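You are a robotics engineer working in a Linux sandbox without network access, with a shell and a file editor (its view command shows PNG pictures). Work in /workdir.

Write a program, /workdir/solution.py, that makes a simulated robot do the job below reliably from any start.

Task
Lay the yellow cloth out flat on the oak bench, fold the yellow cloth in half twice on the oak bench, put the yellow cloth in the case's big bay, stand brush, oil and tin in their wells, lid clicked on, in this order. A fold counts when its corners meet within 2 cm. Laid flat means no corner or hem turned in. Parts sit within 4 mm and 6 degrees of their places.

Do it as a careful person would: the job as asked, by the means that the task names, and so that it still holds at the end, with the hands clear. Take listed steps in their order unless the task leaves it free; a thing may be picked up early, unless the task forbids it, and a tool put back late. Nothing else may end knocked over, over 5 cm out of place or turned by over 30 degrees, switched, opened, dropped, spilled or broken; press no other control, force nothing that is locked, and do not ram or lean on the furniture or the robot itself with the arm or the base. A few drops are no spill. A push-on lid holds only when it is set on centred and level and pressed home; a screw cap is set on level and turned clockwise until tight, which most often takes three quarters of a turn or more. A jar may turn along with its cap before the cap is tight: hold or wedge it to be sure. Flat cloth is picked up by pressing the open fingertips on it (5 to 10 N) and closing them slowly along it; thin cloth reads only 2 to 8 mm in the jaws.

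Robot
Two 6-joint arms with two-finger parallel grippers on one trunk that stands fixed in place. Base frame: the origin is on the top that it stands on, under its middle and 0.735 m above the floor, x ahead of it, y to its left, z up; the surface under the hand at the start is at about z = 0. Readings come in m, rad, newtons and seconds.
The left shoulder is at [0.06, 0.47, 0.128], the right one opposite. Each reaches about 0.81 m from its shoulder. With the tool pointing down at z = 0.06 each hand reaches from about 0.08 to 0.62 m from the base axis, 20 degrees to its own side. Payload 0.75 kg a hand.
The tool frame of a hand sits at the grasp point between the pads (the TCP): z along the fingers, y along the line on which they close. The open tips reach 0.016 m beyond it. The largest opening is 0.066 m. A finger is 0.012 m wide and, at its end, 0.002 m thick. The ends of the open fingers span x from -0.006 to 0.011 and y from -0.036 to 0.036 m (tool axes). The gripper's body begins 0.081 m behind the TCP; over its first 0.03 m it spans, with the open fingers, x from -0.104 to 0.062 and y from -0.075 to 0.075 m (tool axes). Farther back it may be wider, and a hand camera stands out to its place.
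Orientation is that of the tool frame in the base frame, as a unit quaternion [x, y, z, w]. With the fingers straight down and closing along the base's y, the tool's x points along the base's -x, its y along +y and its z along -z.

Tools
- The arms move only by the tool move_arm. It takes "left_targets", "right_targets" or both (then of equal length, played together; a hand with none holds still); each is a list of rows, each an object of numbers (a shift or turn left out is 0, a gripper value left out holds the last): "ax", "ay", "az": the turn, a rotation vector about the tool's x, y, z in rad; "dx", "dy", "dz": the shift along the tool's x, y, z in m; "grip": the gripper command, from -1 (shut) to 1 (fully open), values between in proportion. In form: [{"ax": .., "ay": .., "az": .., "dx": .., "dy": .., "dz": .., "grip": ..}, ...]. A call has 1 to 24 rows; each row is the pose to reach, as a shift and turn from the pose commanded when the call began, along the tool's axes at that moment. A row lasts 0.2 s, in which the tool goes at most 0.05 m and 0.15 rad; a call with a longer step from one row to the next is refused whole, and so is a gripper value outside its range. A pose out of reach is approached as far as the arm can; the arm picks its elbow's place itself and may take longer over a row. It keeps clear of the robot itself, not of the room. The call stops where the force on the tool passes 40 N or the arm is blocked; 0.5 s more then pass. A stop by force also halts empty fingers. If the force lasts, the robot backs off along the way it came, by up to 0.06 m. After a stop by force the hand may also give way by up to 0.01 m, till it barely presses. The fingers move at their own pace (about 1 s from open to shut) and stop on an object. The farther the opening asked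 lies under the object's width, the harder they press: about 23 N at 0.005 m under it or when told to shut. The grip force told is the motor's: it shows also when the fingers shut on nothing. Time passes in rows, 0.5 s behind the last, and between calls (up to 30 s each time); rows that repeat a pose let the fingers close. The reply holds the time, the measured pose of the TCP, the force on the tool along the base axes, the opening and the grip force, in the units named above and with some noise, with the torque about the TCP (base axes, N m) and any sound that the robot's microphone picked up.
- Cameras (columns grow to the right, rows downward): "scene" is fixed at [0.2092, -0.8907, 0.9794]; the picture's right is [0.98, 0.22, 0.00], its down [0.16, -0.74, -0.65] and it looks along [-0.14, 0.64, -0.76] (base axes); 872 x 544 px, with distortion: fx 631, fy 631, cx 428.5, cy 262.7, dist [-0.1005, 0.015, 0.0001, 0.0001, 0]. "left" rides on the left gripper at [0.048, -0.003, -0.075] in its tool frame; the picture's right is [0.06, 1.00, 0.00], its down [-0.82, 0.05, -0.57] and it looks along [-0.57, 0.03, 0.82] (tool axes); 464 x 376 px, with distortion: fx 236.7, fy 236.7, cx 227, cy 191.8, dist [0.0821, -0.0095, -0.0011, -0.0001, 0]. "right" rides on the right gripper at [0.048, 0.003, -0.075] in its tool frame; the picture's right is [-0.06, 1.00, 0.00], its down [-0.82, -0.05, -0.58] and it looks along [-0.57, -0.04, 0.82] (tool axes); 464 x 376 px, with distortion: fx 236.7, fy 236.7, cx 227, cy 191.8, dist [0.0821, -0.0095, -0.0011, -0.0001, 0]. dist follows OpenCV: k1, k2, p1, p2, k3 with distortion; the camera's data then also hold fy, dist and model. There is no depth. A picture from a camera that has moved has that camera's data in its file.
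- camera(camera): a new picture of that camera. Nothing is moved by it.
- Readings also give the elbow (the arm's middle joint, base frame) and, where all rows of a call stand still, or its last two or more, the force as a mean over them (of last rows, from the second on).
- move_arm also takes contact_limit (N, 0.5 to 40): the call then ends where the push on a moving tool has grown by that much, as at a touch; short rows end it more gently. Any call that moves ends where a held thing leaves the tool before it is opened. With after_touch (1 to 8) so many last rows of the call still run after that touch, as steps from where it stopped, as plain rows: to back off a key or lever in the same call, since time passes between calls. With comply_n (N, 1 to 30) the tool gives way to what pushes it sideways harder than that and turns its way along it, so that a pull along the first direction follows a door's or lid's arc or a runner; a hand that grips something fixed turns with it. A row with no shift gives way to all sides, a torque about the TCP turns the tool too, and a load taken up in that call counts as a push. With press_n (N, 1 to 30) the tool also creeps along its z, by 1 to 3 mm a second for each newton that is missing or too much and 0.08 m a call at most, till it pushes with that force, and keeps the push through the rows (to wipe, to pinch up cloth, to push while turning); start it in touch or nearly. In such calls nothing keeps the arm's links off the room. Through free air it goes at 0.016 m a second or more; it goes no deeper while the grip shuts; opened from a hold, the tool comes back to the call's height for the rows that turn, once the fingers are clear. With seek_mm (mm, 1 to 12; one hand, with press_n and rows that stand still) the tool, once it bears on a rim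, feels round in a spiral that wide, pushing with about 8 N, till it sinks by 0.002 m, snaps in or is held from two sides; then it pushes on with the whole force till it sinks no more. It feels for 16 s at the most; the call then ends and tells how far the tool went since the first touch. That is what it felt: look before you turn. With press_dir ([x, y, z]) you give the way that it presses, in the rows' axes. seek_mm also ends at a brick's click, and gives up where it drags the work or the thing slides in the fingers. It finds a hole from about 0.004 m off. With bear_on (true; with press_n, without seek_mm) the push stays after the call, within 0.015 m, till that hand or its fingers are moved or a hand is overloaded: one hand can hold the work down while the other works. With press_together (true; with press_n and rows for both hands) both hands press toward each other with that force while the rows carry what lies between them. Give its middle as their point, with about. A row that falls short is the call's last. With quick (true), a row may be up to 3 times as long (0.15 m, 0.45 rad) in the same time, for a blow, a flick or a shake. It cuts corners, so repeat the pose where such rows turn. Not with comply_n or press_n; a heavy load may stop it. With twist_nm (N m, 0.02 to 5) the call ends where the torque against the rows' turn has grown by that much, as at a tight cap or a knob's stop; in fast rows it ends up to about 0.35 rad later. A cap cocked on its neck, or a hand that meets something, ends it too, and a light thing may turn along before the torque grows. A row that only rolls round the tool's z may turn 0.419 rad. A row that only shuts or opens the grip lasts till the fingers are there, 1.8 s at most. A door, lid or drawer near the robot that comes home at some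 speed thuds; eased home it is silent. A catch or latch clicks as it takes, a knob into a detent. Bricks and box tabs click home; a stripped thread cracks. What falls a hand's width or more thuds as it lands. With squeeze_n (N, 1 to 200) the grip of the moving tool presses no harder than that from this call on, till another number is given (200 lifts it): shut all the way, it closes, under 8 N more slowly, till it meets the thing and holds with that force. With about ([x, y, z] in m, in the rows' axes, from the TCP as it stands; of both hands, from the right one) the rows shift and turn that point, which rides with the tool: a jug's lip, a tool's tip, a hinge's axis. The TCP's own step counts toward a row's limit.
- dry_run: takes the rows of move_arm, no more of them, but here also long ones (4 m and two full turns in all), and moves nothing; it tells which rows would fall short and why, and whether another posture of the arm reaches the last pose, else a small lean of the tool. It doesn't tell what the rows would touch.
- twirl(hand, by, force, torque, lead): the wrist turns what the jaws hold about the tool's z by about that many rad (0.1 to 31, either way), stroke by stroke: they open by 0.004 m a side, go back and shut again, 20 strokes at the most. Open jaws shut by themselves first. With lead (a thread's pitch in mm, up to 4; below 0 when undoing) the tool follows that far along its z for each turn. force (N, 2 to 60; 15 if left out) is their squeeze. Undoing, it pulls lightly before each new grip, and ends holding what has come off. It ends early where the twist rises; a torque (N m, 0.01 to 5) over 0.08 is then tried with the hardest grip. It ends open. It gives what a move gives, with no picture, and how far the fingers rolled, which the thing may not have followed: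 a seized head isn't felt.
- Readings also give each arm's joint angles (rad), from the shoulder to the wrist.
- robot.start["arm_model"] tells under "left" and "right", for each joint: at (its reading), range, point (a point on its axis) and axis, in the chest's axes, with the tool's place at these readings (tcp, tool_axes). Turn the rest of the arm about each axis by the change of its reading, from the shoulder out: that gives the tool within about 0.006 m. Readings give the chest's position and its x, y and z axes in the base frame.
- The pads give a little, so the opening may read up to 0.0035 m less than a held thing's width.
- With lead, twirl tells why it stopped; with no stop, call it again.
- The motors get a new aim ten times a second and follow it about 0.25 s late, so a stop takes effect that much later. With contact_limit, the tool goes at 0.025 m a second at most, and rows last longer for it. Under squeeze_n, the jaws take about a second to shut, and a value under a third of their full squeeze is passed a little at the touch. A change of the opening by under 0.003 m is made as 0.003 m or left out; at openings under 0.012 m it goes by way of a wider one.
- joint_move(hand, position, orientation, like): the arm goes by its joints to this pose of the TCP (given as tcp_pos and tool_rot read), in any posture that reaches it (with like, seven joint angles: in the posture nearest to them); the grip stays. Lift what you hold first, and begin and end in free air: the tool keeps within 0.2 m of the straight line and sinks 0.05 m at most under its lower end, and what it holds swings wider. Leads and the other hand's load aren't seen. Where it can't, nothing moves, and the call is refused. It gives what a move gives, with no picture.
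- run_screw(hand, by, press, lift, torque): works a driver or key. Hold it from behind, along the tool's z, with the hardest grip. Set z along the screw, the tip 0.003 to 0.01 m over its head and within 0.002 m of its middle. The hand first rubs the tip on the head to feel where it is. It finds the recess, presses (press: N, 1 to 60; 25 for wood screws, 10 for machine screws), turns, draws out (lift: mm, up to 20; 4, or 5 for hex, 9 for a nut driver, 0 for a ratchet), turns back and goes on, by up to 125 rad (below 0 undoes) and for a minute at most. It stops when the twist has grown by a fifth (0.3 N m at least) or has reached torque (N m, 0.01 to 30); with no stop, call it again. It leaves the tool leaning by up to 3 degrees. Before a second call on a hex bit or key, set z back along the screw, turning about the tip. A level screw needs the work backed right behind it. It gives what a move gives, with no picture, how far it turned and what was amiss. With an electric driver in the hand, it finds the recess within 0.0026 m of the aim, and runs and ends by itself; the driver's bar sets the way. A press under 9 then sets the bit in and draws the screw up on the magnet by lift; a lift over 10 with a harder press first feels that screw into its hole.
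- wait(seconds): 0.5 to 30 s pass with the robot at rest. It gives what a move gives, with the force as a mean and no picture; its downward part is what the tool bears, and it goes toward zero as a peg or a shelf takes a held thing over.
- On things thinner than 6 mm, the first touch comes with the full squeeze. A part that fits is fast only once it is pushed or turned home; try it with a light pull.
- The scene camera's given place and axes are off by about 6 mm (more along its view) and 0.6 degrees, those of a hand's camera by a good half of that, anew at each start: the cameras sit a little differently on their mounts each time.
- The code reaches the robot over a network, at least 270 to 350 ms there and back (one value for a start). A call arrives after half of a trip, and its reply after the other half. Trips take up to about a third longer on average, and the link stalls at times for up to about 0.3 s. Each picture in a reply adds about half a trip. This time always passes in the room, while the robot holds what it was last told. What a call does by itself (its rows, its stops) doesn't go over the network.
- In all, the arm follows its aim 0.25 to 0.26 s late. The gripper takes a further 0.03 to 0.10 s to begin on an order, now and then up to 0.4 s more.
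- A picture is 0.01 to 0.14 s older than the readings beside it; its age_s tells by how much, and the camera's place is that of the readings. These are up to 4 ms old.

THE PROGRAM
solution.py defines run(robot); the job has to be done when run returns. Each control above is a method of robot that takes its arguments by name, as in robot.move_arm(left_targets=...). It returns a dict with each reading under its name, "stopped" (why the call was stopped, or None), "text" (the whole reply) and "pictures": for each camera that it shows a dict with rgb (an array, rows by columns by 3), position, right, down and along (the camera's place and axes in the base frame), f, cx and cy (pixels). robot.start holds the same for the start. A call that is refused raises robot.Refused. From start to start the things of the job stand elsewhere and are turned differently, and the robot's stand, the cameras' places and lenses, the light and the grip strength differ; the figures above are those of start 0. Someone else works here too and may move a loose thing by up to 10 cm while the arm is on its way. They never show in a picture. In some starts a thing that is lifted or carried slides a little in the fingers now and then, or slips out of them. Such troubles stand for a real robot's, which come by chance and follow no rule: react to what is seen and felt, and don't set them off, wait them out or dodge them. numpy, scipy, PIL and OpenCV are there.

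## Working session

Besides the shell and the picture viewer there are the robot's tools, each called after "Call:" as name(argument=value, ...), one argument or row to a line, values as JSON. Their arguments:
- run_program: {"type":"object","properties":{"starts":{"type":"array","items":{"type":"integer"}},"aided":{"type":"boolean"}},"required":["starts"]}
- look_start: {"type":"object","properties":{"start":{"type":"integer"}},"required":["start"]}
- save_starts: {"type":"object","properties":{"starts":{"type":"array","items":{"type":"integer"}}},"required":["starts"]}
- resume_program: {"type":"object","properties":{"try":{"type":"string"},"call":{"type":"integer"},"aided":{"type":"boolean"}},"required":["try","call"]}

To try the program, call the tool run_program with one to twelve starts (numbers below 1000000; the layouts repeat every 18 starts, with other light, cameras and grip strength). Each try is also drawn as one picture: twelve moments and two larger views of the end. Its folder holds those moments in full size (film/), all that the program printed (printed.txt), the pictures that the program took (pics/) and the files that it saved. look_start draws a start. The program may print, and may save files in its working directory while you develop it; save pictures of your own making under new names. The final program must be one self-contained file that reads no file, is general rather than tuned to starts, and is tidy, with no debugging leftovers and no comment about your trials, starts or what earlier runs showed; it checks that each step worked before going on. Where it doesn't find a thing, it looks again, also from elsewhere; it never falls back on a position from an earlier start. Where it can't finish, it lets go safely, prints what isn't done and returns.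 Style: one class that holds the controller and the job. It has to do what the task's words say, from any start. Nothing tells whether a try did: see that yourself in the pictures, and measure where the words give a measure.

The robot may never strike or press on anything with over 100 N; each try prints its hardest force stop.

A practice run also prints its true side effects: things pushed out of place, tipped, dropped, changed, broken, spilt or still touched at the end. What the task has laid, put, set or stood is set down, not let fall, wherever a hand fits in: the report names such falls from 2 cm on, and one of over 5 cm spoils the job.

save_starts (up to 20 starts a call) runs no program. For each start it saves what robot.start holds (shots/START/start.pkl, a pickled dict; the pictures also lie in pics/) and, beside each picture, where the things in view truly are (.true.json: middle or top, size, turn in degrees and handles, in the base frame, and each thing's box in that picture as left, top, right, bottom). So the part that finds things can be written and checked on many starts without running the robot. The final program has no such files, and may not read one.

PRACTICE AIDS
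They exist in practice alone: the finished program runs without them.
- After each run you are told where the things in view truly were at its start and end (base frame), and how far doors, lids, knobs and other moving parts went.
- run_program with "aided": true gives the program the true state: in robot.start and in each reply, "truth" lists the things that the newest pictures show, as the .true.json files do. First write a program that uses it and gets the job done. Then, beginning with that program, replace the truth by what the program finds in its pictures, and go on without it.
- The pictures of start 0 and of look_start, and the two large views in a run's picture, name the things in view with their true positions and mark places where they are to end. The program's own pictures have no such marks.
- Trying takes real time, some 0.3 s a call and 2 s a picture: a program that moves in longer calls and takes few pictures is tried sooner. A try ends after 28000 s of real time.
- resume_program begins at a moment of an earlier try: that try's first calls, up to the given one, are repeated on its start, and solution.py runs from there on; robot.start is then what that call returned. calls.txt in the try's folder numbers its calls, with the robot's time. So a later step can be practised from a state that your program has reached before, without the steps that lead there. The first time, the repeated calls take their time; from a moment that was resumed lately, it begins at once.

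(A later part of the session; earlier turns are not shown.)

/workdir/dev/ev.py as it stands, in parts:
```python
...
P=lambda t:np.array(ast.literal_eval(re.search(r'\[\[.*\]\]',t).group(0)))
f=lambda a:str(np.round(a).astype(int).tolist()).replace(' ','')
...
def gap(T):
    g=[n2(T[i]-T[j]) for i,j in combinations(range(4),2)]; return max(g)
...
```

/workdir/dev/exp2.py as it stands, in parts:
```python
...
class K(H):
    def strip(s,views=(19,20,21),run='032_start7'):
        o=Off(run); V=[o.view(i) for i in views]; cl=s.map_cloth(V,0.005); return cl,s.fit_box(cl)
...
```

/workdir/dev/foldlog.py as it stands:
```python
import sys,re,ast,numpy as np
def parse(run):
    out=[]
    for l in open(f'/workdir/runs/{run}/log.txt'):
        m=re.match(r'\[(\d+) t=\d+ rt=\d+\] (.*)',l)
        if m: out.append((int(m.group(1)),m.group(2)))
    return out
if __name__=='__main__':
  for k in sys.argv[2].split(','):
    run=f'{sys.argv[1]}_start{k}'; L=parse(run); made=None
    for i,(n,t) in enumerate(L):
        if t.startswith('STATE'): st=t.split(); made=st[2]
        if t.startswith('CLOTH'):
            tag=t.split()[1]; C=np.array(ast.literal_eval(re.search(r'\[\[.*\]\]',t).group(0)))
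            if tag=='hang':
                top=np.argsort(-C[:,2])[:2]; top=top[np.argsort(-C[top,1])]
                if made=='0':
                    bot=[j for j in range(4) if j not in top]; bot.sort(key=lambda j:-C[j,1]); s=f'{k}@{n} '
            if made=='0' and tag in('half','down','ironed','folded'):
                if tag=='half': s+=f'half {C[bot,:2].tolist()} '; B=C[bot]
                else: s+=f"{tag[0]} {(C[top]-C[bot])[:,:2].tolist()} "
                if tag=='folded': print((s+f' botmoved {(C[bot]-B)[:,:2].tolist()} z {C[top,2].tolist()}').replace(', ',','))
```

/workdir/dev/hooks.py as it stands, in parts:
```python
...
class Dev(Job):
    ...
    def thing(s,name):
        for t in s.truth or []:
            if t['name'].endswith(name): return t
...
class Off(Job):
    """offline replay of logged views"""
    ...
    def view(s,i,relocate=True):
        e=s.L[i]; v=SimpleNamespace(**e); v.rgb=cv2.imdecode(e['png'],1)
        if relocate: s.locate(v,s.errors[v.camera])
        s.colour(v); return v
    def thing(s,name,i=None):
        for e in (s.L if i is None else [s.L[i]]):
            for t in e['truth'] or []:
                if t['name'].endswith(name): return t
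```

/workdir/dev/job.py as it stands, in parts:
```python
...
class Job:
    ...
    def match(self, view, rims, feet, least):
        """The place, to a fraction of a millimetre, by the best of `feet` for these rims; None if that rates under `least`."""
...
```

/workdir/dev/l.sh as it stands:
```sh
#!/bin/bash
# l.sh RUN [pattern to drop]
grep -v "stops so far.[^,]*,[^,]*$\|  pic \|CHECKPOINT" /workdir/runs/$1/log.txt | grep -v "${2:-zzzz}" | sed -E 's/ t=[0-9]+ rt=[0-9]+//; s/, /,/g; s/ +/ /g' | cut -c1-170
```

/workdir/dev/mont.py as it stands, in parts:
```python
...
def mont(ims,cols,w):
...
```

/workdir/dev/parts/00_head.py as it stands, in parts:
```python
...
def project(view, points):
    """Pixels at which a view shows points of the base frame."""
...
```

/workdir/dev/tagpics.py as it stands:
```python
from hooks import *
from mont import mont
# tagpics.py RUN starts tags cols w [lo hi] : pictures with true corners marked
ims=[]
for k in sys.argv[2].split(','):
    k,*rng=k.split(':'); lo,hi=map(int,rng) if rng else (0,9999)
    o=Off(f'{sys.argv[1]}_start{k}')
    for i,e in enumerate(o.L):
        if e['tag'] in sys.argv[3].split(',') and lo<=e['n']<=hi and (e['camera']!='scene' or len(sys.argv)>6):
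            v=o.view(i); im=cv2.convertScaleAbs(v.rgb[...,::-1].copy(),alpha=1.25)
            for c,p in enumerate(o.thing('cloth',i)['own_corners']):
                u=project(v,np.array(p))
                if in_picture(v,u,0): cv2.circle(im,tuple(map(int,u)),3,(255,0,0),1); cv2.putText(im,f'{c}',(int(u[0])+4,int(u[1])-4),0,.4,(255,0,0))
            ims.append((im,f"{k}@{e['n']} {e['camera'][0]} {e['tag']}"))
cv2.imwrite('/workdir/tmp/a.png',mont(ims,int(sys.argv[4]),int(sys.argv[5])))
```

View /workdir/tmp/a.png

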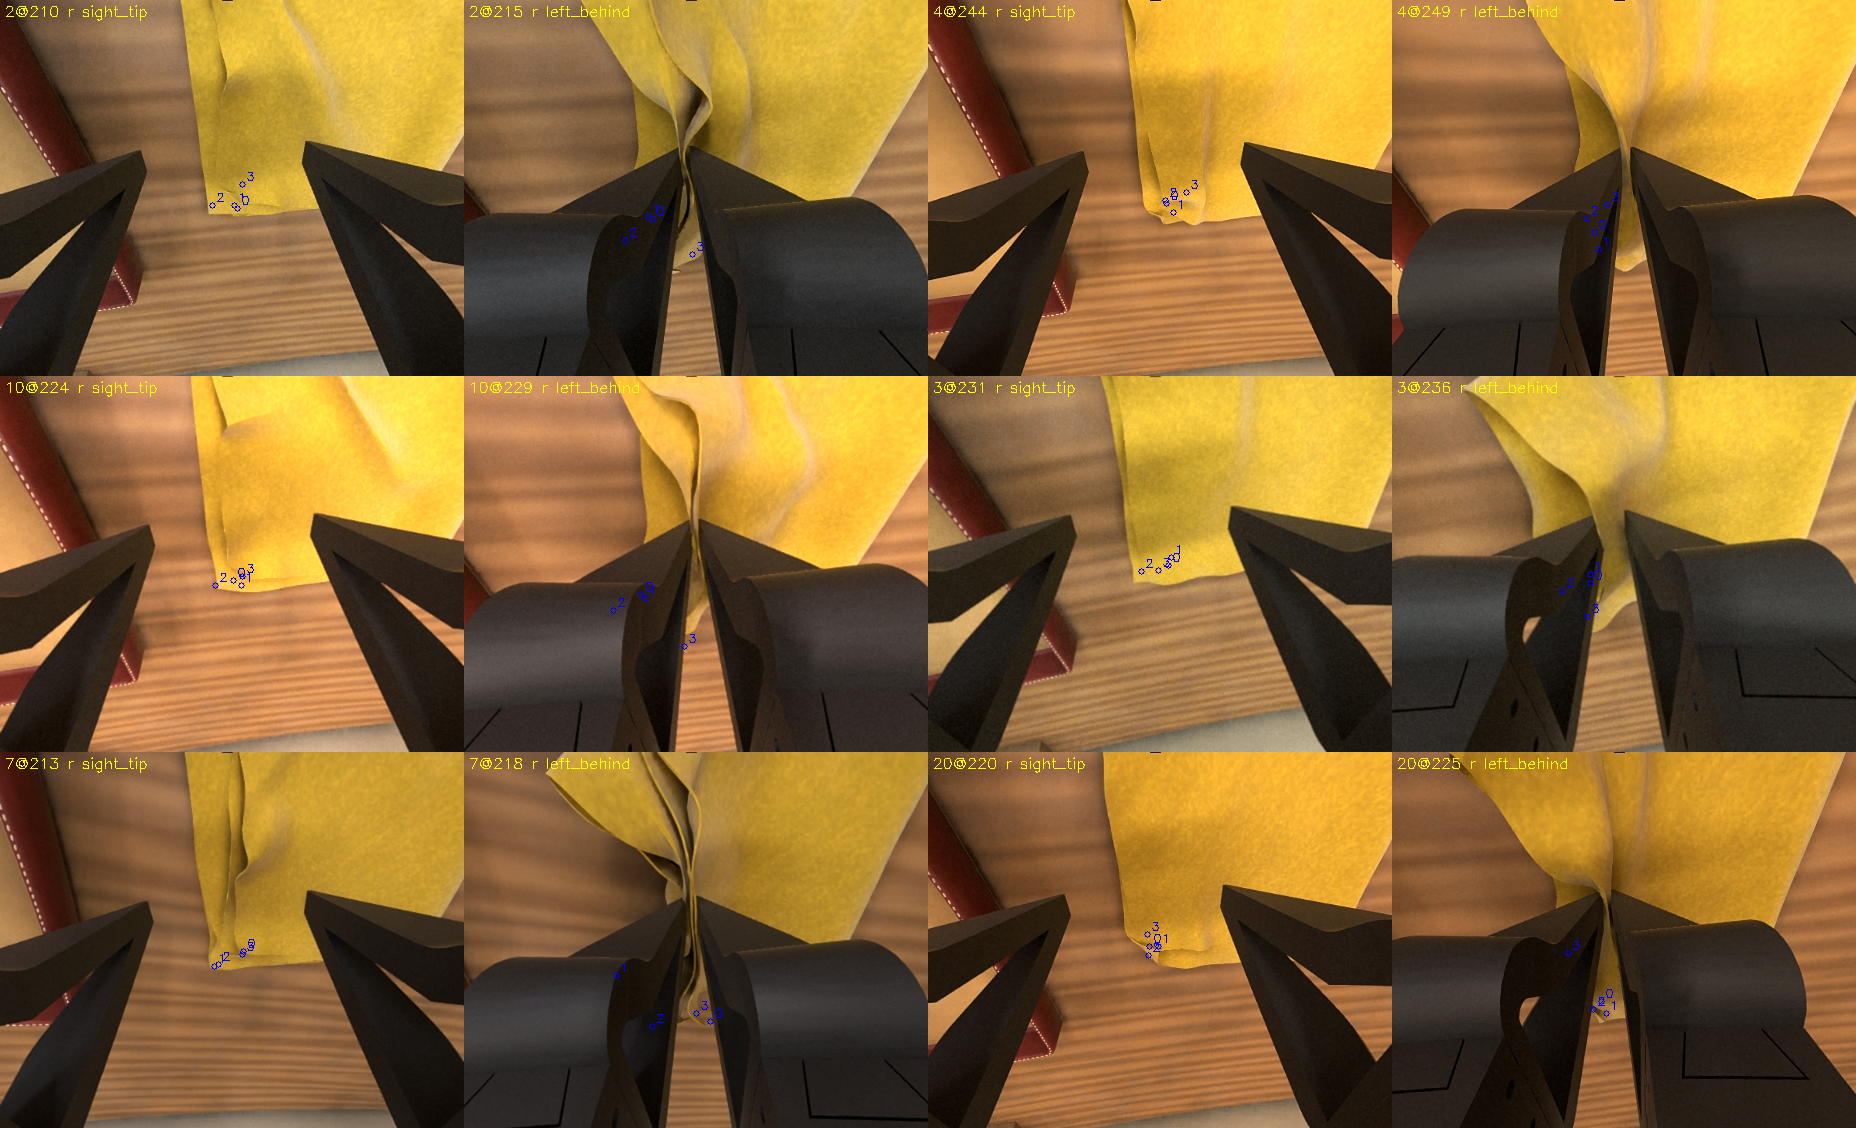

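```bash
cd /workdir/dev; cat > bias.py <<'EOF'
import sys,re,ast,glob,numpy as np
from foldlog import parse
from ev import P,f,gap,n2
for d in sorted(glob.glob(f'/workdir/runs/{sys.argv[1]}_start*'),key=lambda d:int(d.split('start')[1])):
    L=list(parse(d.split('/')[-1])); s=d.split('start')[1]
    i=0
    while i<len(L):
        n,t=L[i]
        if t.startswith('CLOTH taken'): taken=P(t); ev=[]
        if t.startswith('CLOTH half'): half=P(t)
        if re.match('CLOTH (down|opened|released|folded)',t): ev.append((t.split()[1],P(t)))
        if t.startswith('CLOTH folded'):
            T=P(t)
            if gap(T)>250:
                top=sorted(np.argsort(-taken[:,0])[:2],key=lambda k:-taken[k,1]); bot=sorted([k for k in range(4) if k not in top],key=lambda k:-T[k,1])
                if sys.argv[2]=='1':
                    l=T[bot[0],:2]-T[bot[1],:2]; w=np.hypot(*l); l=l/w; R=np.array([[l[1],-l[0]],l])
                    print(s.ljust(2),'top',top,'w %d'%w,'moved',f((T[bot,:2]-half[bot,:2])),' '.join(f"{k[:4]} {f(np.c_[(E[top,:2]-E[bot,:2])@R.T,E[top,2]])}" for k,E in ev if k!='opened'),'bot',f(T[bot]))
            elif sys.argv[2]=='2':
                top=list(np.argsort(-taken[:,1])[:2]); bot=[k for k in range(4) if k not in top]
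                top=sorted(top,key=lambda k:-strip[k,2]); bot=sorted(bot,key=lambda k:strip[k,2])
                print(s.ljust(2),'order',bot,top,'strip',f(strip[bot+top]),'moved',f(T[bot[0],:2]-strip[bot[0],:2]))
                for k,E in ev: print('      ',k[:4],f(np.c_[E[bot[1:]+top,:2]-E[bot[0],:2],E[bot[1:]+top,2]]))
        if t.startswith('CLOTH survey'): strip=P(t)
        if t.startswith('shift') and sys.argv[2]=='2': print(t)
        i+=1
EOF
python3 bias.py 074 1; python3 bias.py 074 2
```

```text
Traceback (most recent call last):
  File "/workdir/dev/bias.py", line 11, in <module>
    if re.match('CLOTH (down|opened|released|folded)',t): ev.append((t.split()[1],P(t)))
                                                          ^^
NameError: name 'ev' is not defined
Traceback (most recent call last):
  File "/workdir/dev/bias.py", line 11, in <module>
    if re.match('CLOTH (down|opened|released|folded)',t): ev.append((t.split()[1],P(t)))
                                                          ^^
NameError: name 'ev' is not defined
```

```bash
cd /workdir/dev; sed -i "s/^    i=0$/    i=0; ev=[]/; s/if t.startswith('CLOTH taken'): taken=P(t); ev=\[\]/if t.startswith('CLOTH taken'): taken=P(t); ev=[]/" bias.py; python3 bias.py 074 1; python3 bias.py 074 2
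```

```text
0  top [np.int64(2), np.int64(1)] w 312 moved [[-1,4],[6,-2]] down [[-12,-14,35],[-19,19,22]] rele [[13,-8,20],[-2,7,11]] fold [[21,-9,10],[-1,5,9]] bot [[331,176,1],[345,-136,4]]
2  top [np.int64(2), np.int64(1)] w 308 moved [[0,1],[0,-1]] down [[-15,-21,31],[-24,12,17]] rele [[8,-10,16],[-14,3,9]] fold [[9,-9,13],[-15,2,11]] bot [[344,182,2],[342,-126,1]]
3  top [np.int64(2), np.int64(1)] w 304 moved [[0,10],[6,0]] down [[-20,-5,24],[-24,22,24]] rele [[-1,2,18],[-14,7,17]] fold [[-2,-1,11],[-13,5,14]] bot [[341,160,14],[332,-144,1]]
4  top [np.int64(1), np.int64(2)] w 296 moved [[-1,0],[-3,-1]] down [[-19,-23,8],[-18,3,32]] rele [[-12,-17,2],[-2,-3,24]] fold [[-16,-17,2],[5,-13,11]] bot [[339,182,4],[313,-113,1]]
7  top [np.int64(3), np.int64(2)] w 306 moved [[-1,1],[2,0]] down [[-23,-14,15],[-25,13,8]] rele [[-7,-2,3],[-4,13,3]] fold [[1,5,1],[-4,3,4]] bot [[346,213,1],[369,-93,1]]
10 top [np.int64(2), np.int64(1)] w 307 moved [[1,1],[-1,0]] down [[-12,-21,25],[-21,17,22]] rele [[0,-6,17],[-6,7,8]] fold [[0,-6,14],[-6,9,12]] bot [[329,190,3],[334,-117,1]]
13 top [np.int64(3), np.int64(2)] w 305 moved [[8,5],[1,3]] down [[-29,-18,25],[-25,-1,24]] rele [[-11,-5,10],[-1,-3,15]] fold [[-10,-2,6],[0,1,11]] bot [[337,237,1],[354,-68,3]]
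14 top [np.int64(2), np.int64(1)] w 306 moved [[0,1],[-1,-2]] down [[-23,-16,34],[-23,15,16]] rele [[-4,-1,17],[-10,6,10]] fold [[1,2,8],[-7,7,9]] bot [[326,185,1],[327,-121,1]]
20 top [np.int64(1), np.int64(2)] w 304 moved [[0,5],[-9,-2]] down [[-11,-10,14],[-9,9,9]] rele [[2,-13,2],[13,-4,4]] fold [[1,-15,1],[16,-2,3]] bot [[340,190,5],[322,-114,9]]
21 top [np.int64(3), np.int64(2)] w 307 moved [[-2,1],[1,-3]] down [[-18,-15,20],[-18,13,10]] rele [[10,-10,4],[-24,7,2]] fold [[12,-8,3],[-21,6,2]] bot [[319,198,1],[326,-109,8]]
shift [0. 0.] 0.0005 0.08
0  order [0, 1] [np.int64(2), np.int64(3)] strip [[345,-136,4],[344,-131,9],[352,168,10],[331,176,1]] moved [2,10]
       down [[-2,5,9],[-14,23,36],[-93,94,8]]
       open [[-2,4,6],[2,-12,19],[-92,97,6]]
       rele [[-2,4,6],[2,-12,19],[-92,97,6]]
       rele [[-1,4,5],[3,-13,10],[-91,88,14]]
       fold [[-1,4,5],[3,-13,10],[-89,89,9]]
shift [-0.002 -0.004] 0.0024 0.18
2  order [0, 1] [np.int64(2), np.int64(3)] strip [[342,-126,1],[327,-124,11],[353,173,13],[344,182,2]] moved [2,6]
       down [[-12,5,11],[-22,19,33],[-39,6,17]]
       open [[-13,3,11],[-9,-17,12],[-32,6,16]]
       rele [[-13,3,11],[-9,-17,12],[-32,6,16]]
       rele [[-8,-2,7],[-9,-18,4],[-31,4,14]]
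       fold [[-8,-2,7],[-9,-19,4],[-31,3,14]]
shift [ 0.    -0.002] 0.0006 0.16
3  order [0, 1] [np.int64(3), np.int64(2)] strip [[332,-144,1],[319,-139,14],[341,160,14],[339,159,11]] moved [2,-2]
       down [[-11,8,13],[-15,28,27],[-14,29,38]]
       open [[-9,4,6],[-8,-5,11],[-5,-19,3]]
       rele [[-8,2,2],[-1,-12,2],[-3,-25,1]]
       rele [[-8,2,2],[1,-10,2],[-2,-24,1]]
       fold [[-8,2,2],[2,-10,1],[-1,-24,1]]
shift [-0.002 -0.001] 0.0047 0.05
4  order [3, 2] [np.int64(0), np.int64(1)] strip [[313,-113,1],[317,-126,11],[339,182,4],[322,166,2]] moved [-2,5]
       down [[4,-12,13],[-9,9,28],[-5,11,22]]
       open [[5,-15,1],[-3,2,35],[8,-9,14]]
       rele [[5,-15,1],[-6,0,30],[8,-9,14]]
       rele [[6,-15,1],[5,-15,5],[8,-11,13]]
       fold [[6,-16,1],[6,-16,5],[8,-12,13]]
shift [-0.016 -0.01 ] 0.0567 0.15
7  order [1, 2] [np.int64(0), np.int64(3)] strip [[369,-93,1],[365,-90,4],[346,213,1],[347,218,1]] moved [-1,8]
       down [[-3,5,3],[-42,89,9],[-23,21,12]]
       open [[-3,3,3],[-41,85,10],[-22,18,13]]
       rele [[-3,3,3],[-41,85,10],[-22,18,13]]
       rele [[-4,3,3],[-31,16,18],[-23,18,13]]
       fold [[-4,3,3],[-30,16,18],[-23,18,13]]
shift [ 0.    -0.002] 0.0005 0.15
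10 order [0, 1] [np.int64(2), np.int64(3)] strip [[334,-117,1],[328,-108,12],[329,184,14],[329,190,3]] moved [-3,2]
       down [[-6,10,12],[-14,31,42],[-21,25,17]]
       open [[0,5,5],[6,-14,5],[-20,40,18]]
       rele [[2,4,3],[7,-14,2],[-14,36,19]]
       rele [[2,4,6],[3,-16,1],[-21,4,22]]
       fold [[2,5,6],[3,-15,1],[-20,4,22]]
shift [-0.003 -0.009] 0.0007 0.15
14 order [0, 1] [np.int64(2), np.int64(3)] strip [[327,-121,1],[320,-114,9],[327,187,8],[326,185,1]] moved [-8,-7]
       down [[-5,6,9],[-12,34,41],[-15,27,15]]
       open [[-4,5,7],[11,-8,4],[-12,22,15]]
       rele [[-4,5,7],[11,-8,4],[-12,22,15]]
       rele [[-4,5,7],[11,-8,4],[-9,20,15]]
       fold [[-4,5,7],[11,-8,3],[-9,20,15]]
shift [-0.001 -0.011] 0.0026 0.08
20 order [2, 3] [np.int64(0), np.int64(1)] strip [[338,-117,3],[322,-114,9],[340,190,5],[340,175,1]] moved [-2,-1]
       down [[-20,4,8],[-28,24,32],[-22,29,22]]
       open [[-20,2,2],[-8,10,5],[-16,10,12]]
       rele [[-20,2,2],[-8,10,5],[-16,10,12]]
       rele [[-20,2,1],[-11,3,4],[-16,10,11]]
       fold [[-19,2,1],[-10,2,4],[-15,9,12]]
shift [ 0.    -0.006] 0.0025 0.13
21 order [2, 1] [np.int64(3), np.int64(0)] strip [[305,-103,2],[326,-109,8],[331,190,3],[319,198,1]] moved [6,1]
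       down [[9,-8,4],[-4,19,12],[-9,15,28]]
       open [[5,-8,2],[0,0,18],[-7,-10,11]]
       rele [[5,-8,2],[1,-1,18],[-7,-10,11]]
       rele [[5,-9,1],[3,-3,18],[-18,-28,1]]
       fold [[5,-8,1],[3,-2,18],[-17,-27,1]]
```

```bash
cd /workdir/dev; cat near.py | head -30; cat crop.py; python3 tagpics.py 074 0:100:136,2:105:139,3:111:154,4:142:176,7:121:155,10:120:157,13:83:129,14:96:133,20:110:147,21:129:166 ironed 5 390
```

```text
from hooks import *
from mont import mont
# near.py RUN start:corner:lo:hi,... cols w [maxdist]: zoomed views of a true corner from every close hand picture
ims=[]; md=float(sys.argv[5]) if len(sys.argv)>5 else .22
for k in sys.argv[2].split(','):
    k,c,lo,hi=map(int,k.split(':')); o=Off(f'{sys.argv[1]}_start{k}')
    for i,e in enumerate(o.L):
        if not lo<=e['n']<=hi or e['camera']=='scene': continue
        t=o.thing('cloth',i)
        if not t: continue
        p=np.array(t['own_corners'][c]); v=SimpleNamespace(**e); u=project(v,p); d=norm(p-v.pos)
        if d>md or not (10<u[0]<454 and 10<u[1]<366) or (p-v.pos)@v.rot[:,2]<0: continue
        im=cv2.imdecode(e['png'],1)[...,::-1]; r=int(.05*236/((p-v.pos)@v.rot[:,2])); M=np.array([[200/r,0,200-u[0]*200/r],[0,200/r,200-u[1]*200/r]])
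        im=cv2.warpAffine(im,M,(400,400),flags=cv2.INTER_CUBIC); cv2.circle(im,(200,200),5,(255,0,0),1)
        ims.append((im,f'{k} c{c} @{e["n"]} {e["tag"][:9]} z{int(p[2]*1e3)}'))
print(len(ims)); cv2.imwrite('/workdir/tmp/a.png',mont(ims,int(sys.argv[3]),int(sys.argv[4])))
from hooks import *
from mont import mont
# crop.py RUN start:call,... cols w : rectified top view from the survey that ended at that call, contrast raised
ims=[]
for k in sys.argv[2].split(','):
    k,n=k.split(':'); o=Off(f'{sys.argv[1]}_start{k}')
    m=[m for m in o.maps if len(m['views']) and o.L[m['views'][-1]]['n']==int(n)][0]; T=m['truth']; c=T[:,:2].mean(0) if 0 else np.array(o.thing('cloth',m['views'][-1])['centre'][:2])
    r=float(sys.argv[5]) if len(sys.argv)>5 else .19
    G=grid((c[0]-r,c[0]+r),(c[1]-r,c[1]+r),r/250,.005)[::-1,::-1]; best=None
    for i in m['views']:
        v=o.view(i)
        if v.camera=='scene' and len(m['views'])>1: continue
        u=project(v,G).astype(np.float32); ok=in_picture(v,u)&(sample(v.robot,u)<.5); im=cv2.remap(v.rgb[...,::-1].copy(),u[...,0],u[...,1],cv2.INTER_CUBIC)
        y=(sample(v.yellowness-v.redness,u)>.34)&ok
        if best is None or y.sum()>best[0]: best=(y.sum(),im,y)
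    _,im,y=best; g=im.astype(np.float32).sum(2); g0=np.median(g[y]); hi=np.clip(150+(g/g0-1)*700,0,255).astype(np.uint8)
    im=np.where(y[...,None],hi[...,None],im).copy()
    for j,p in enumerate(T): q=((c+r-p[:2])/(r/250))[::-1].astype(int); cv2.circle(im,tuple(map(int,q)),3,(0,0,255),1); cv2.putText(im,f'{j}',(int(q[0])+4,int(q[1])-4),0,.45,(0,0,255))
    ims.append((im,f'{k}@{n}'))
cv2.imwrite('/workdir/tmp/a.png',mont(ims,int(sys.argv[3]),int(sys.argv[4])))
```

View /workdir/tmp/a.png

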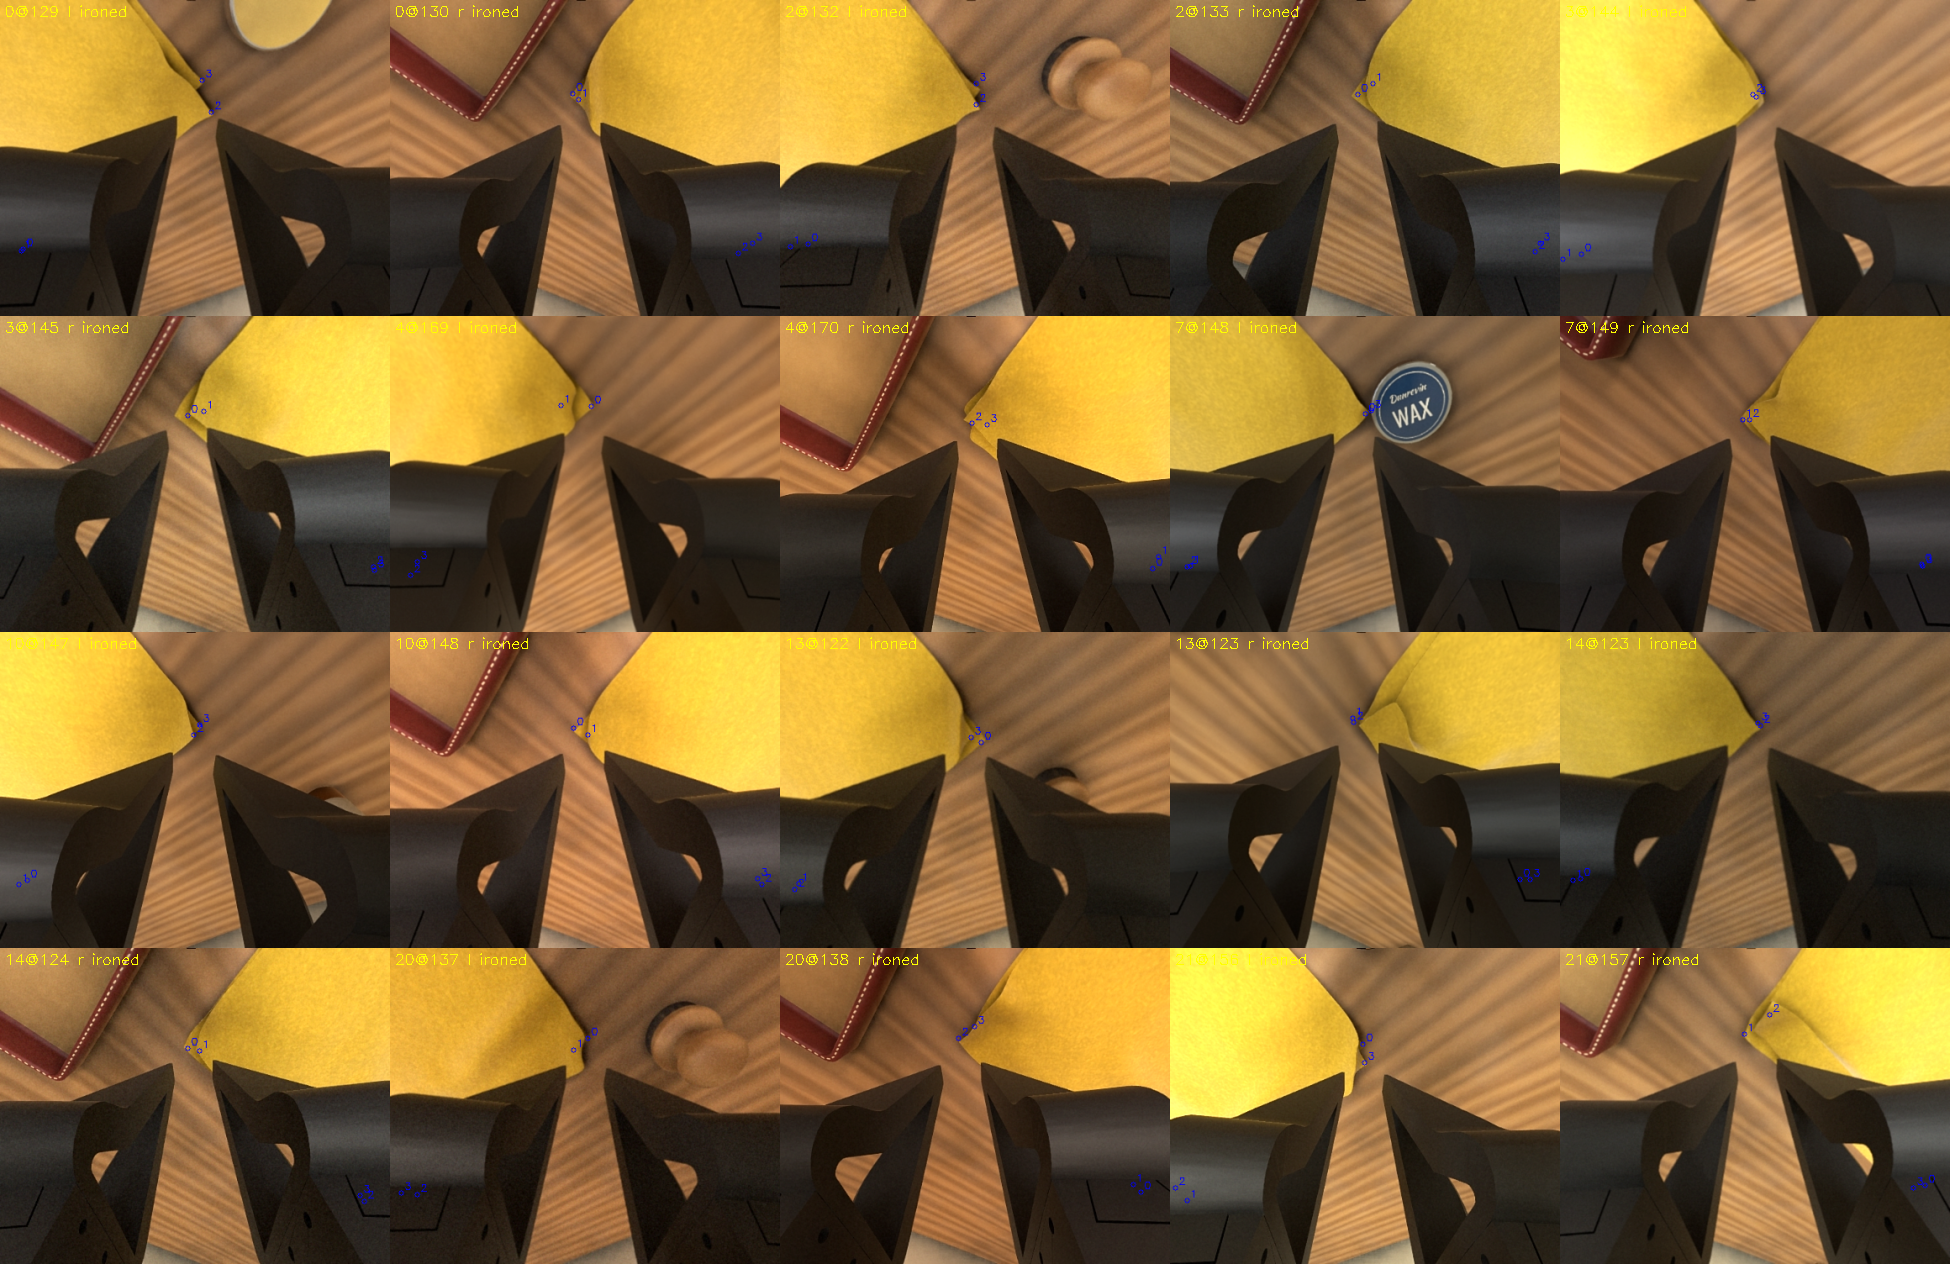

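```bash
cd /workdir/dev; cat > tp2.py <<'EOF'
from hooks import *
from mont import mont
# tp2.py RUN start:lo:hi,... cam tags cols w : pictures of one camera with true corners marked, cropped
ims=[]
for k in sys.argv[2].split(','):
    k,*rng=k.split(':'); lo,hi=map(int,rng) if rng else (0,9999)
    o=Off(f'{sys.argv[1]}_start{k}')
    for i,e in enumerate(o.L):
        if e['tag'] in sys.argv[4].split(',') and lo<=e['n']<=hi and e['camera'][0] in sys.argv[3]:
            v=o.view(i); im=cv2.resize(v.rgb[...,::-1].copy(),None,fx=2,fy=2,interpolation=cv2.INTER_CUBIC)
            for c,p in enumerate(o.thing('cloth',i)['own_corners']):
                u=2*project(v,np.array(p))
                cv2.circle(im,tuple(map(int,u)),4,(255,0,0),1); cv2.putText(im,f'{c}',(int(u[0])+5,int(u[1])-5),0,.6,(255,0,0))
            ims.append((im[80:560,200:720],f"{k}@{e['n']} {e['camera'][0]} {e['tag']}"))
cv2.imwrite('/workdir/tmp/a.png',mont(ims,int(sys.argv[5]),int(sys.argv[6])))
EOF
python3 tp2.py 074 2:140:197,10:158:211,14:134:186,7:156:209,0:137:191 l sight_tip,left_behind,down,opened,swept,ironed 6 330
```

```text
(no output)
```

View /workdir/tmp/a.png

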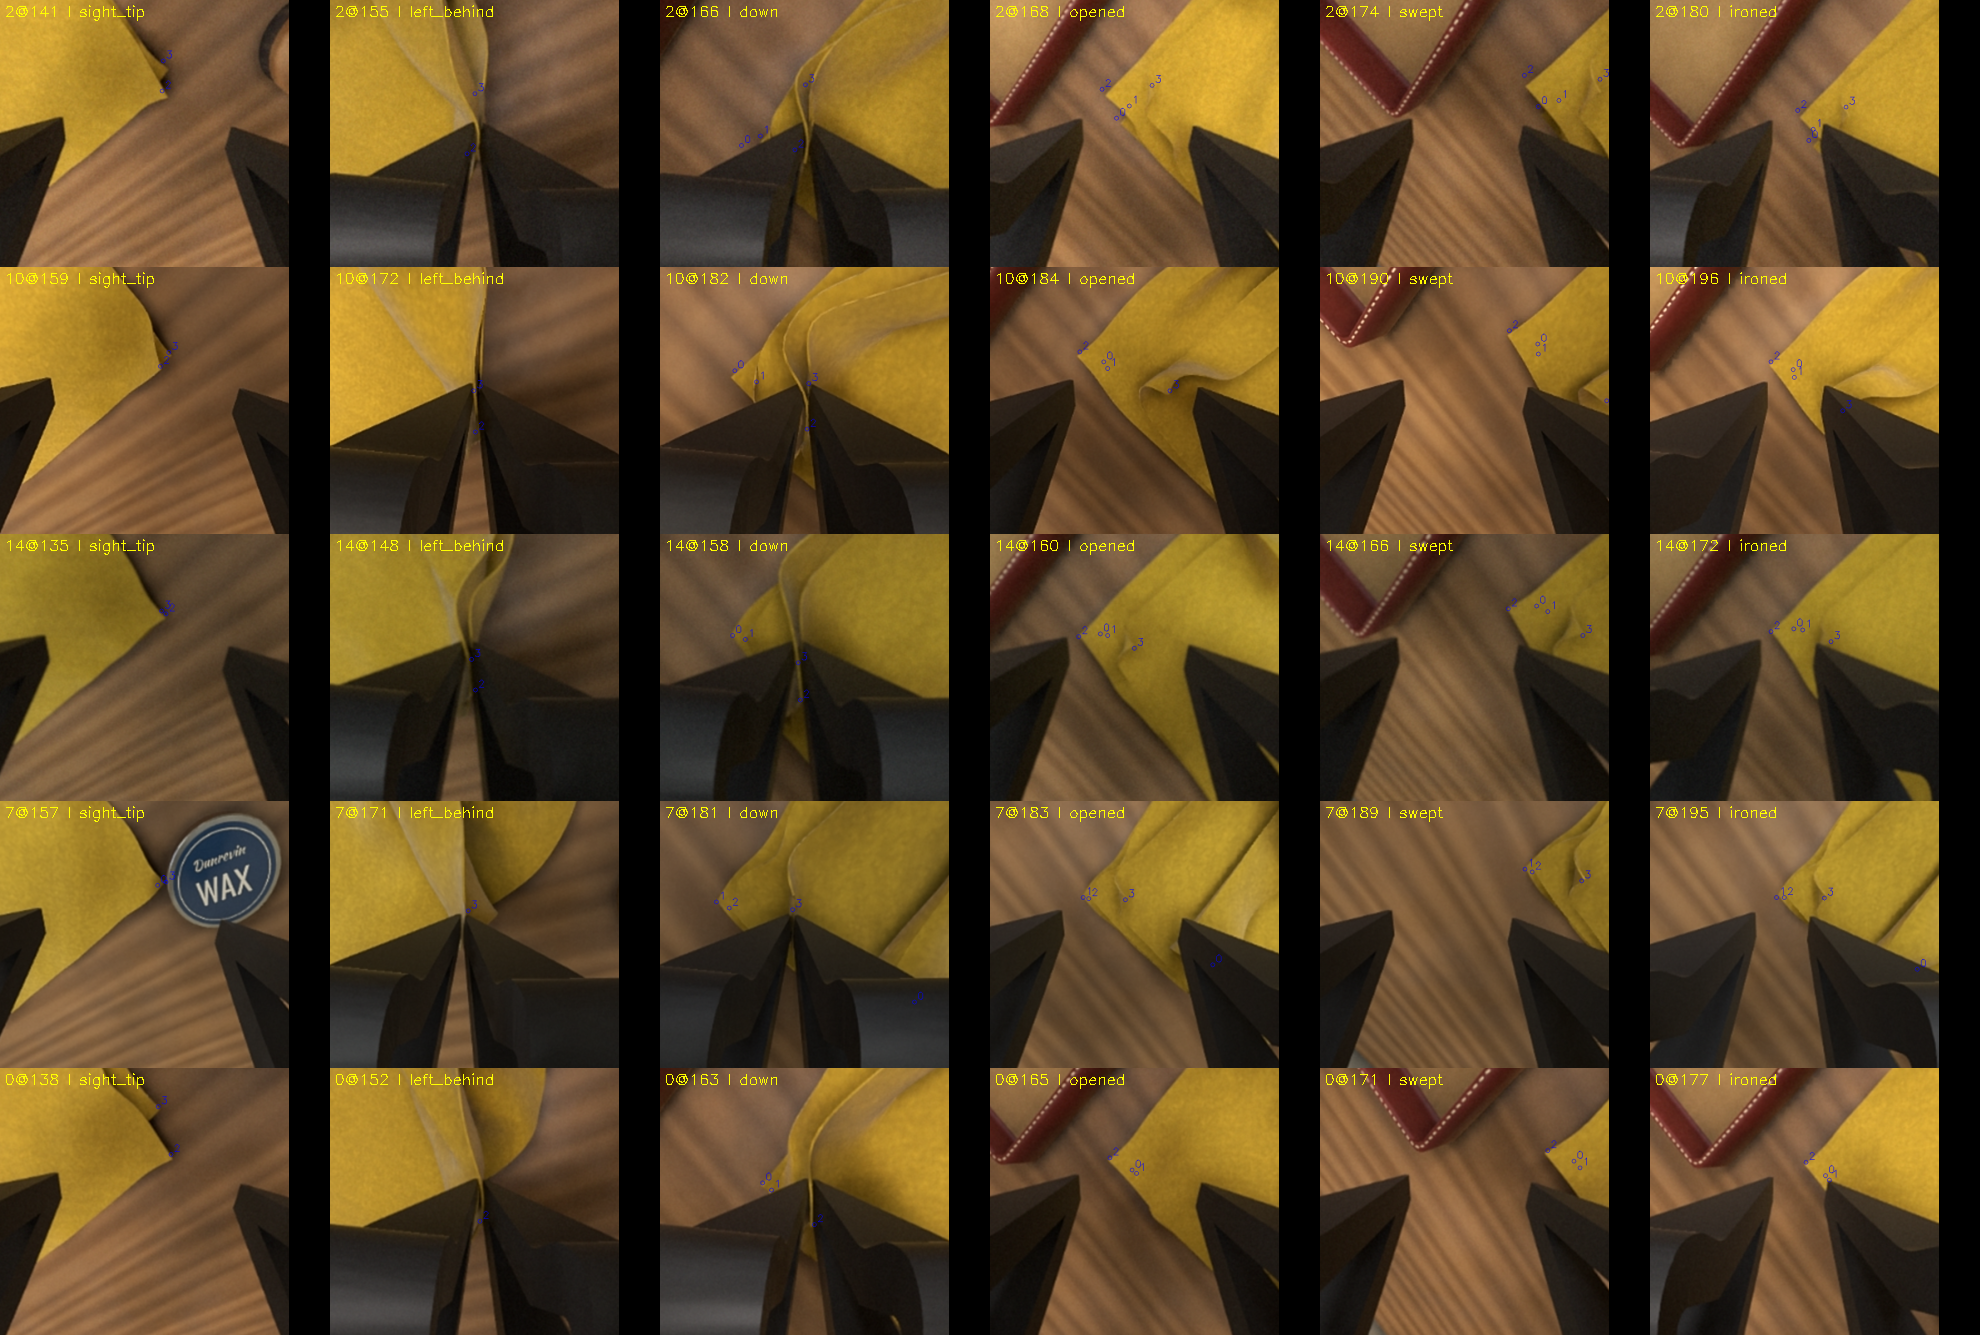

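```bash
cd /workdir/dev; python3 crop.py 074 22:87,22:122,22:156,22:190,15:151,15:185,15:221,15:262,13:129,13:157,13:190,13:218 4 420; ./l.sh 074_start15 | sed -n '/\[221\] CLOTH survey/,$p' | grep -v GAPS | cut -c1-140 | head -40; ./l.sh 074_start13 | sed -n '/\[129\] STATE/,$p' | grep -v "GAPS\|closed\|sighted\|ironed" | cut -c1-140 | head -20
```

```text
[221] CLOTH survey [[450,-112,10],[459,183,2],[147,192,8],[151,-105,9]] 0.97 0.013
[221] STATE seen 0 made None area 0.095 open 0.97 ([309,295,314,317],7,[11,3,8,4],[2.7,1.8,1.8,1.9])
[221] STROKES []
[223] sighted left [ 3. -0.]
[225] closed left [0.4379 0.1671 0.0032] off [ -9.8 -10.2 -4.9] F [7.3,-2.3,10.0] open 0.0022 6.5
[226] pinch left [0.4557 0.1849] yaw -0.81 tilt 0.0 True 0.0022
[229] sighted right [ 5. -1.]
[231] closed right [ 0.4318 -0.0905 0.0032] off [-11.1 11.2 -5. ] F [0.6,-3.4,10.8] open 0.0015 33.0
[232] pinch right [ 0.4504 -0.1097] yaw 0.76 tilt 0.0 True 0.0015
[232] CLOTH taken [[425,-90,28],[434,161,21],[150,193,8],[152,-104,9]] 0.94 0.028
[238] CLOTH half [[176,-108,163],[181,174,148],[340,199,1],[345,-98,3]] 0.56 0.163
[238] corner left 1 [0.3359 0.201 ] True 2.02
[238] corner right 1 [ 0.3425 -0.0261] False 1.42
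[238] corner right -1 [ 0.3392 -0.1004] True 2.77
[238] corner left -1 [0.3369 0.0925] False 1.48
[244] CLOTH half [[180,-111,159],[183,176,143],[351,200,1],[354,-99,3]] 0.57 0.159
[244] corner left 1 [0.3466 0.2031] True 1.88
[244] corner right 1 [ 0.3541 -0.0259] False 1.34
[244] corner right -1 [ 0.3494 -0.1016] True 2.78
[244] corner left -1 [0.3483 0.0949] False 1.58
[250] CLOTH half [[178,-109,160],[182,176,144],[349,201,1],[353,-100,3]] 0.57 0.16
[250] corner left 1 [0.3452 0.2033] True 1.9
[250] corner right 1 [ 0.3523 -0.0259] False 1.46
[250] corner right -1 [ 0.3477 -0.1021] True 2.76
[250] corner left -1 [0.3471 0.0957] False 1.51
[262] CLOTH survey [[178,-120,9],[171,176,7],[344,203,1],[353,-100,3]] 0.77 0.016
[262] STATE seen None made 0 area 0.0751 open 0.77 ([319,242,315,233],4,[1,2,11,3],[1.9,1.9,2.6,1.9])
[262] END
[129] STATE seen 1 made 1 area 0.0475 open 0.5 ([316,150,318,154],10,[4,0,14,10],[2.0,2.0,2.1,2.0])
[129] NO FOLD PLAN
[129] EARS 0
[134] pinch left [0.3356 0.241 ] yaw -0.77 tilt 0.0 True 0.0018
[140] pinch right [ 0.3707 -0.0543] yaw 0.81 tilt 0.0 True 0.002
[143] CLOTH span 0.215 0.0018 0.002 [[302,67,142],[243,-97,321],[248,-92,335],[238,158,317]] 0.29 0.356
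[157] CLOTH survey [[440,79,1],[489,-115,1],[503,-105,11],[479,148,1]] 0.45 0.035
[157] STATE seen None made None area 0.044 open 0.45 ([324,164,241,174],23,[32,9,22,14],[1.8,2.3,1.9,2.4])
[157] EARS 0
[162] pinch left [0.3711 0.1704] yaw -2.29 tilt 0.0 True 0.0022
[169] pinch right [ 0.3618 -0.1149] yaw 2.46 tilt 0.0 True 0.002
[174] CLOTH span 0.274 0.0022 0.002 [[335,164,208],[349,-130,230],[369,-120,219],[354,173,209]] 0.12 0.356
[177] CLOTH opened [[235,160,1],[223,-115,3],[263,-120,9],[268,172,4]] 0.41 0.038
[178] CLOTH released [[235,160,1],[223,-115,3],[263,-120,9],[268,172,3]] 0.42 0.038
[190] CLOTH survey [[233,164,1],[238,-123,8],[272,-118,8],[271,171,3]] 0.47 0.029
[190] STATE seen 1 made None area 0.0454 open 0.47 ([315,147,315,150],13,[12,3,13,23],[2.1,1.8,1.8,2.1])
[190] EARS 0
[195] pinch left [0.2684 0.1758] yaw -1.0 tilt 0.0 True 0.0018
[201] pinch right [ 0.2751 -0.1074] yaw 0.77 tilt 0.0 True 0.0022
[205] CLOTH span 0.213 0.002 0.0024 [[269,98,154],[235,-106,329],[245,-90,329],[248,156,308]] 0.29 0.357
```

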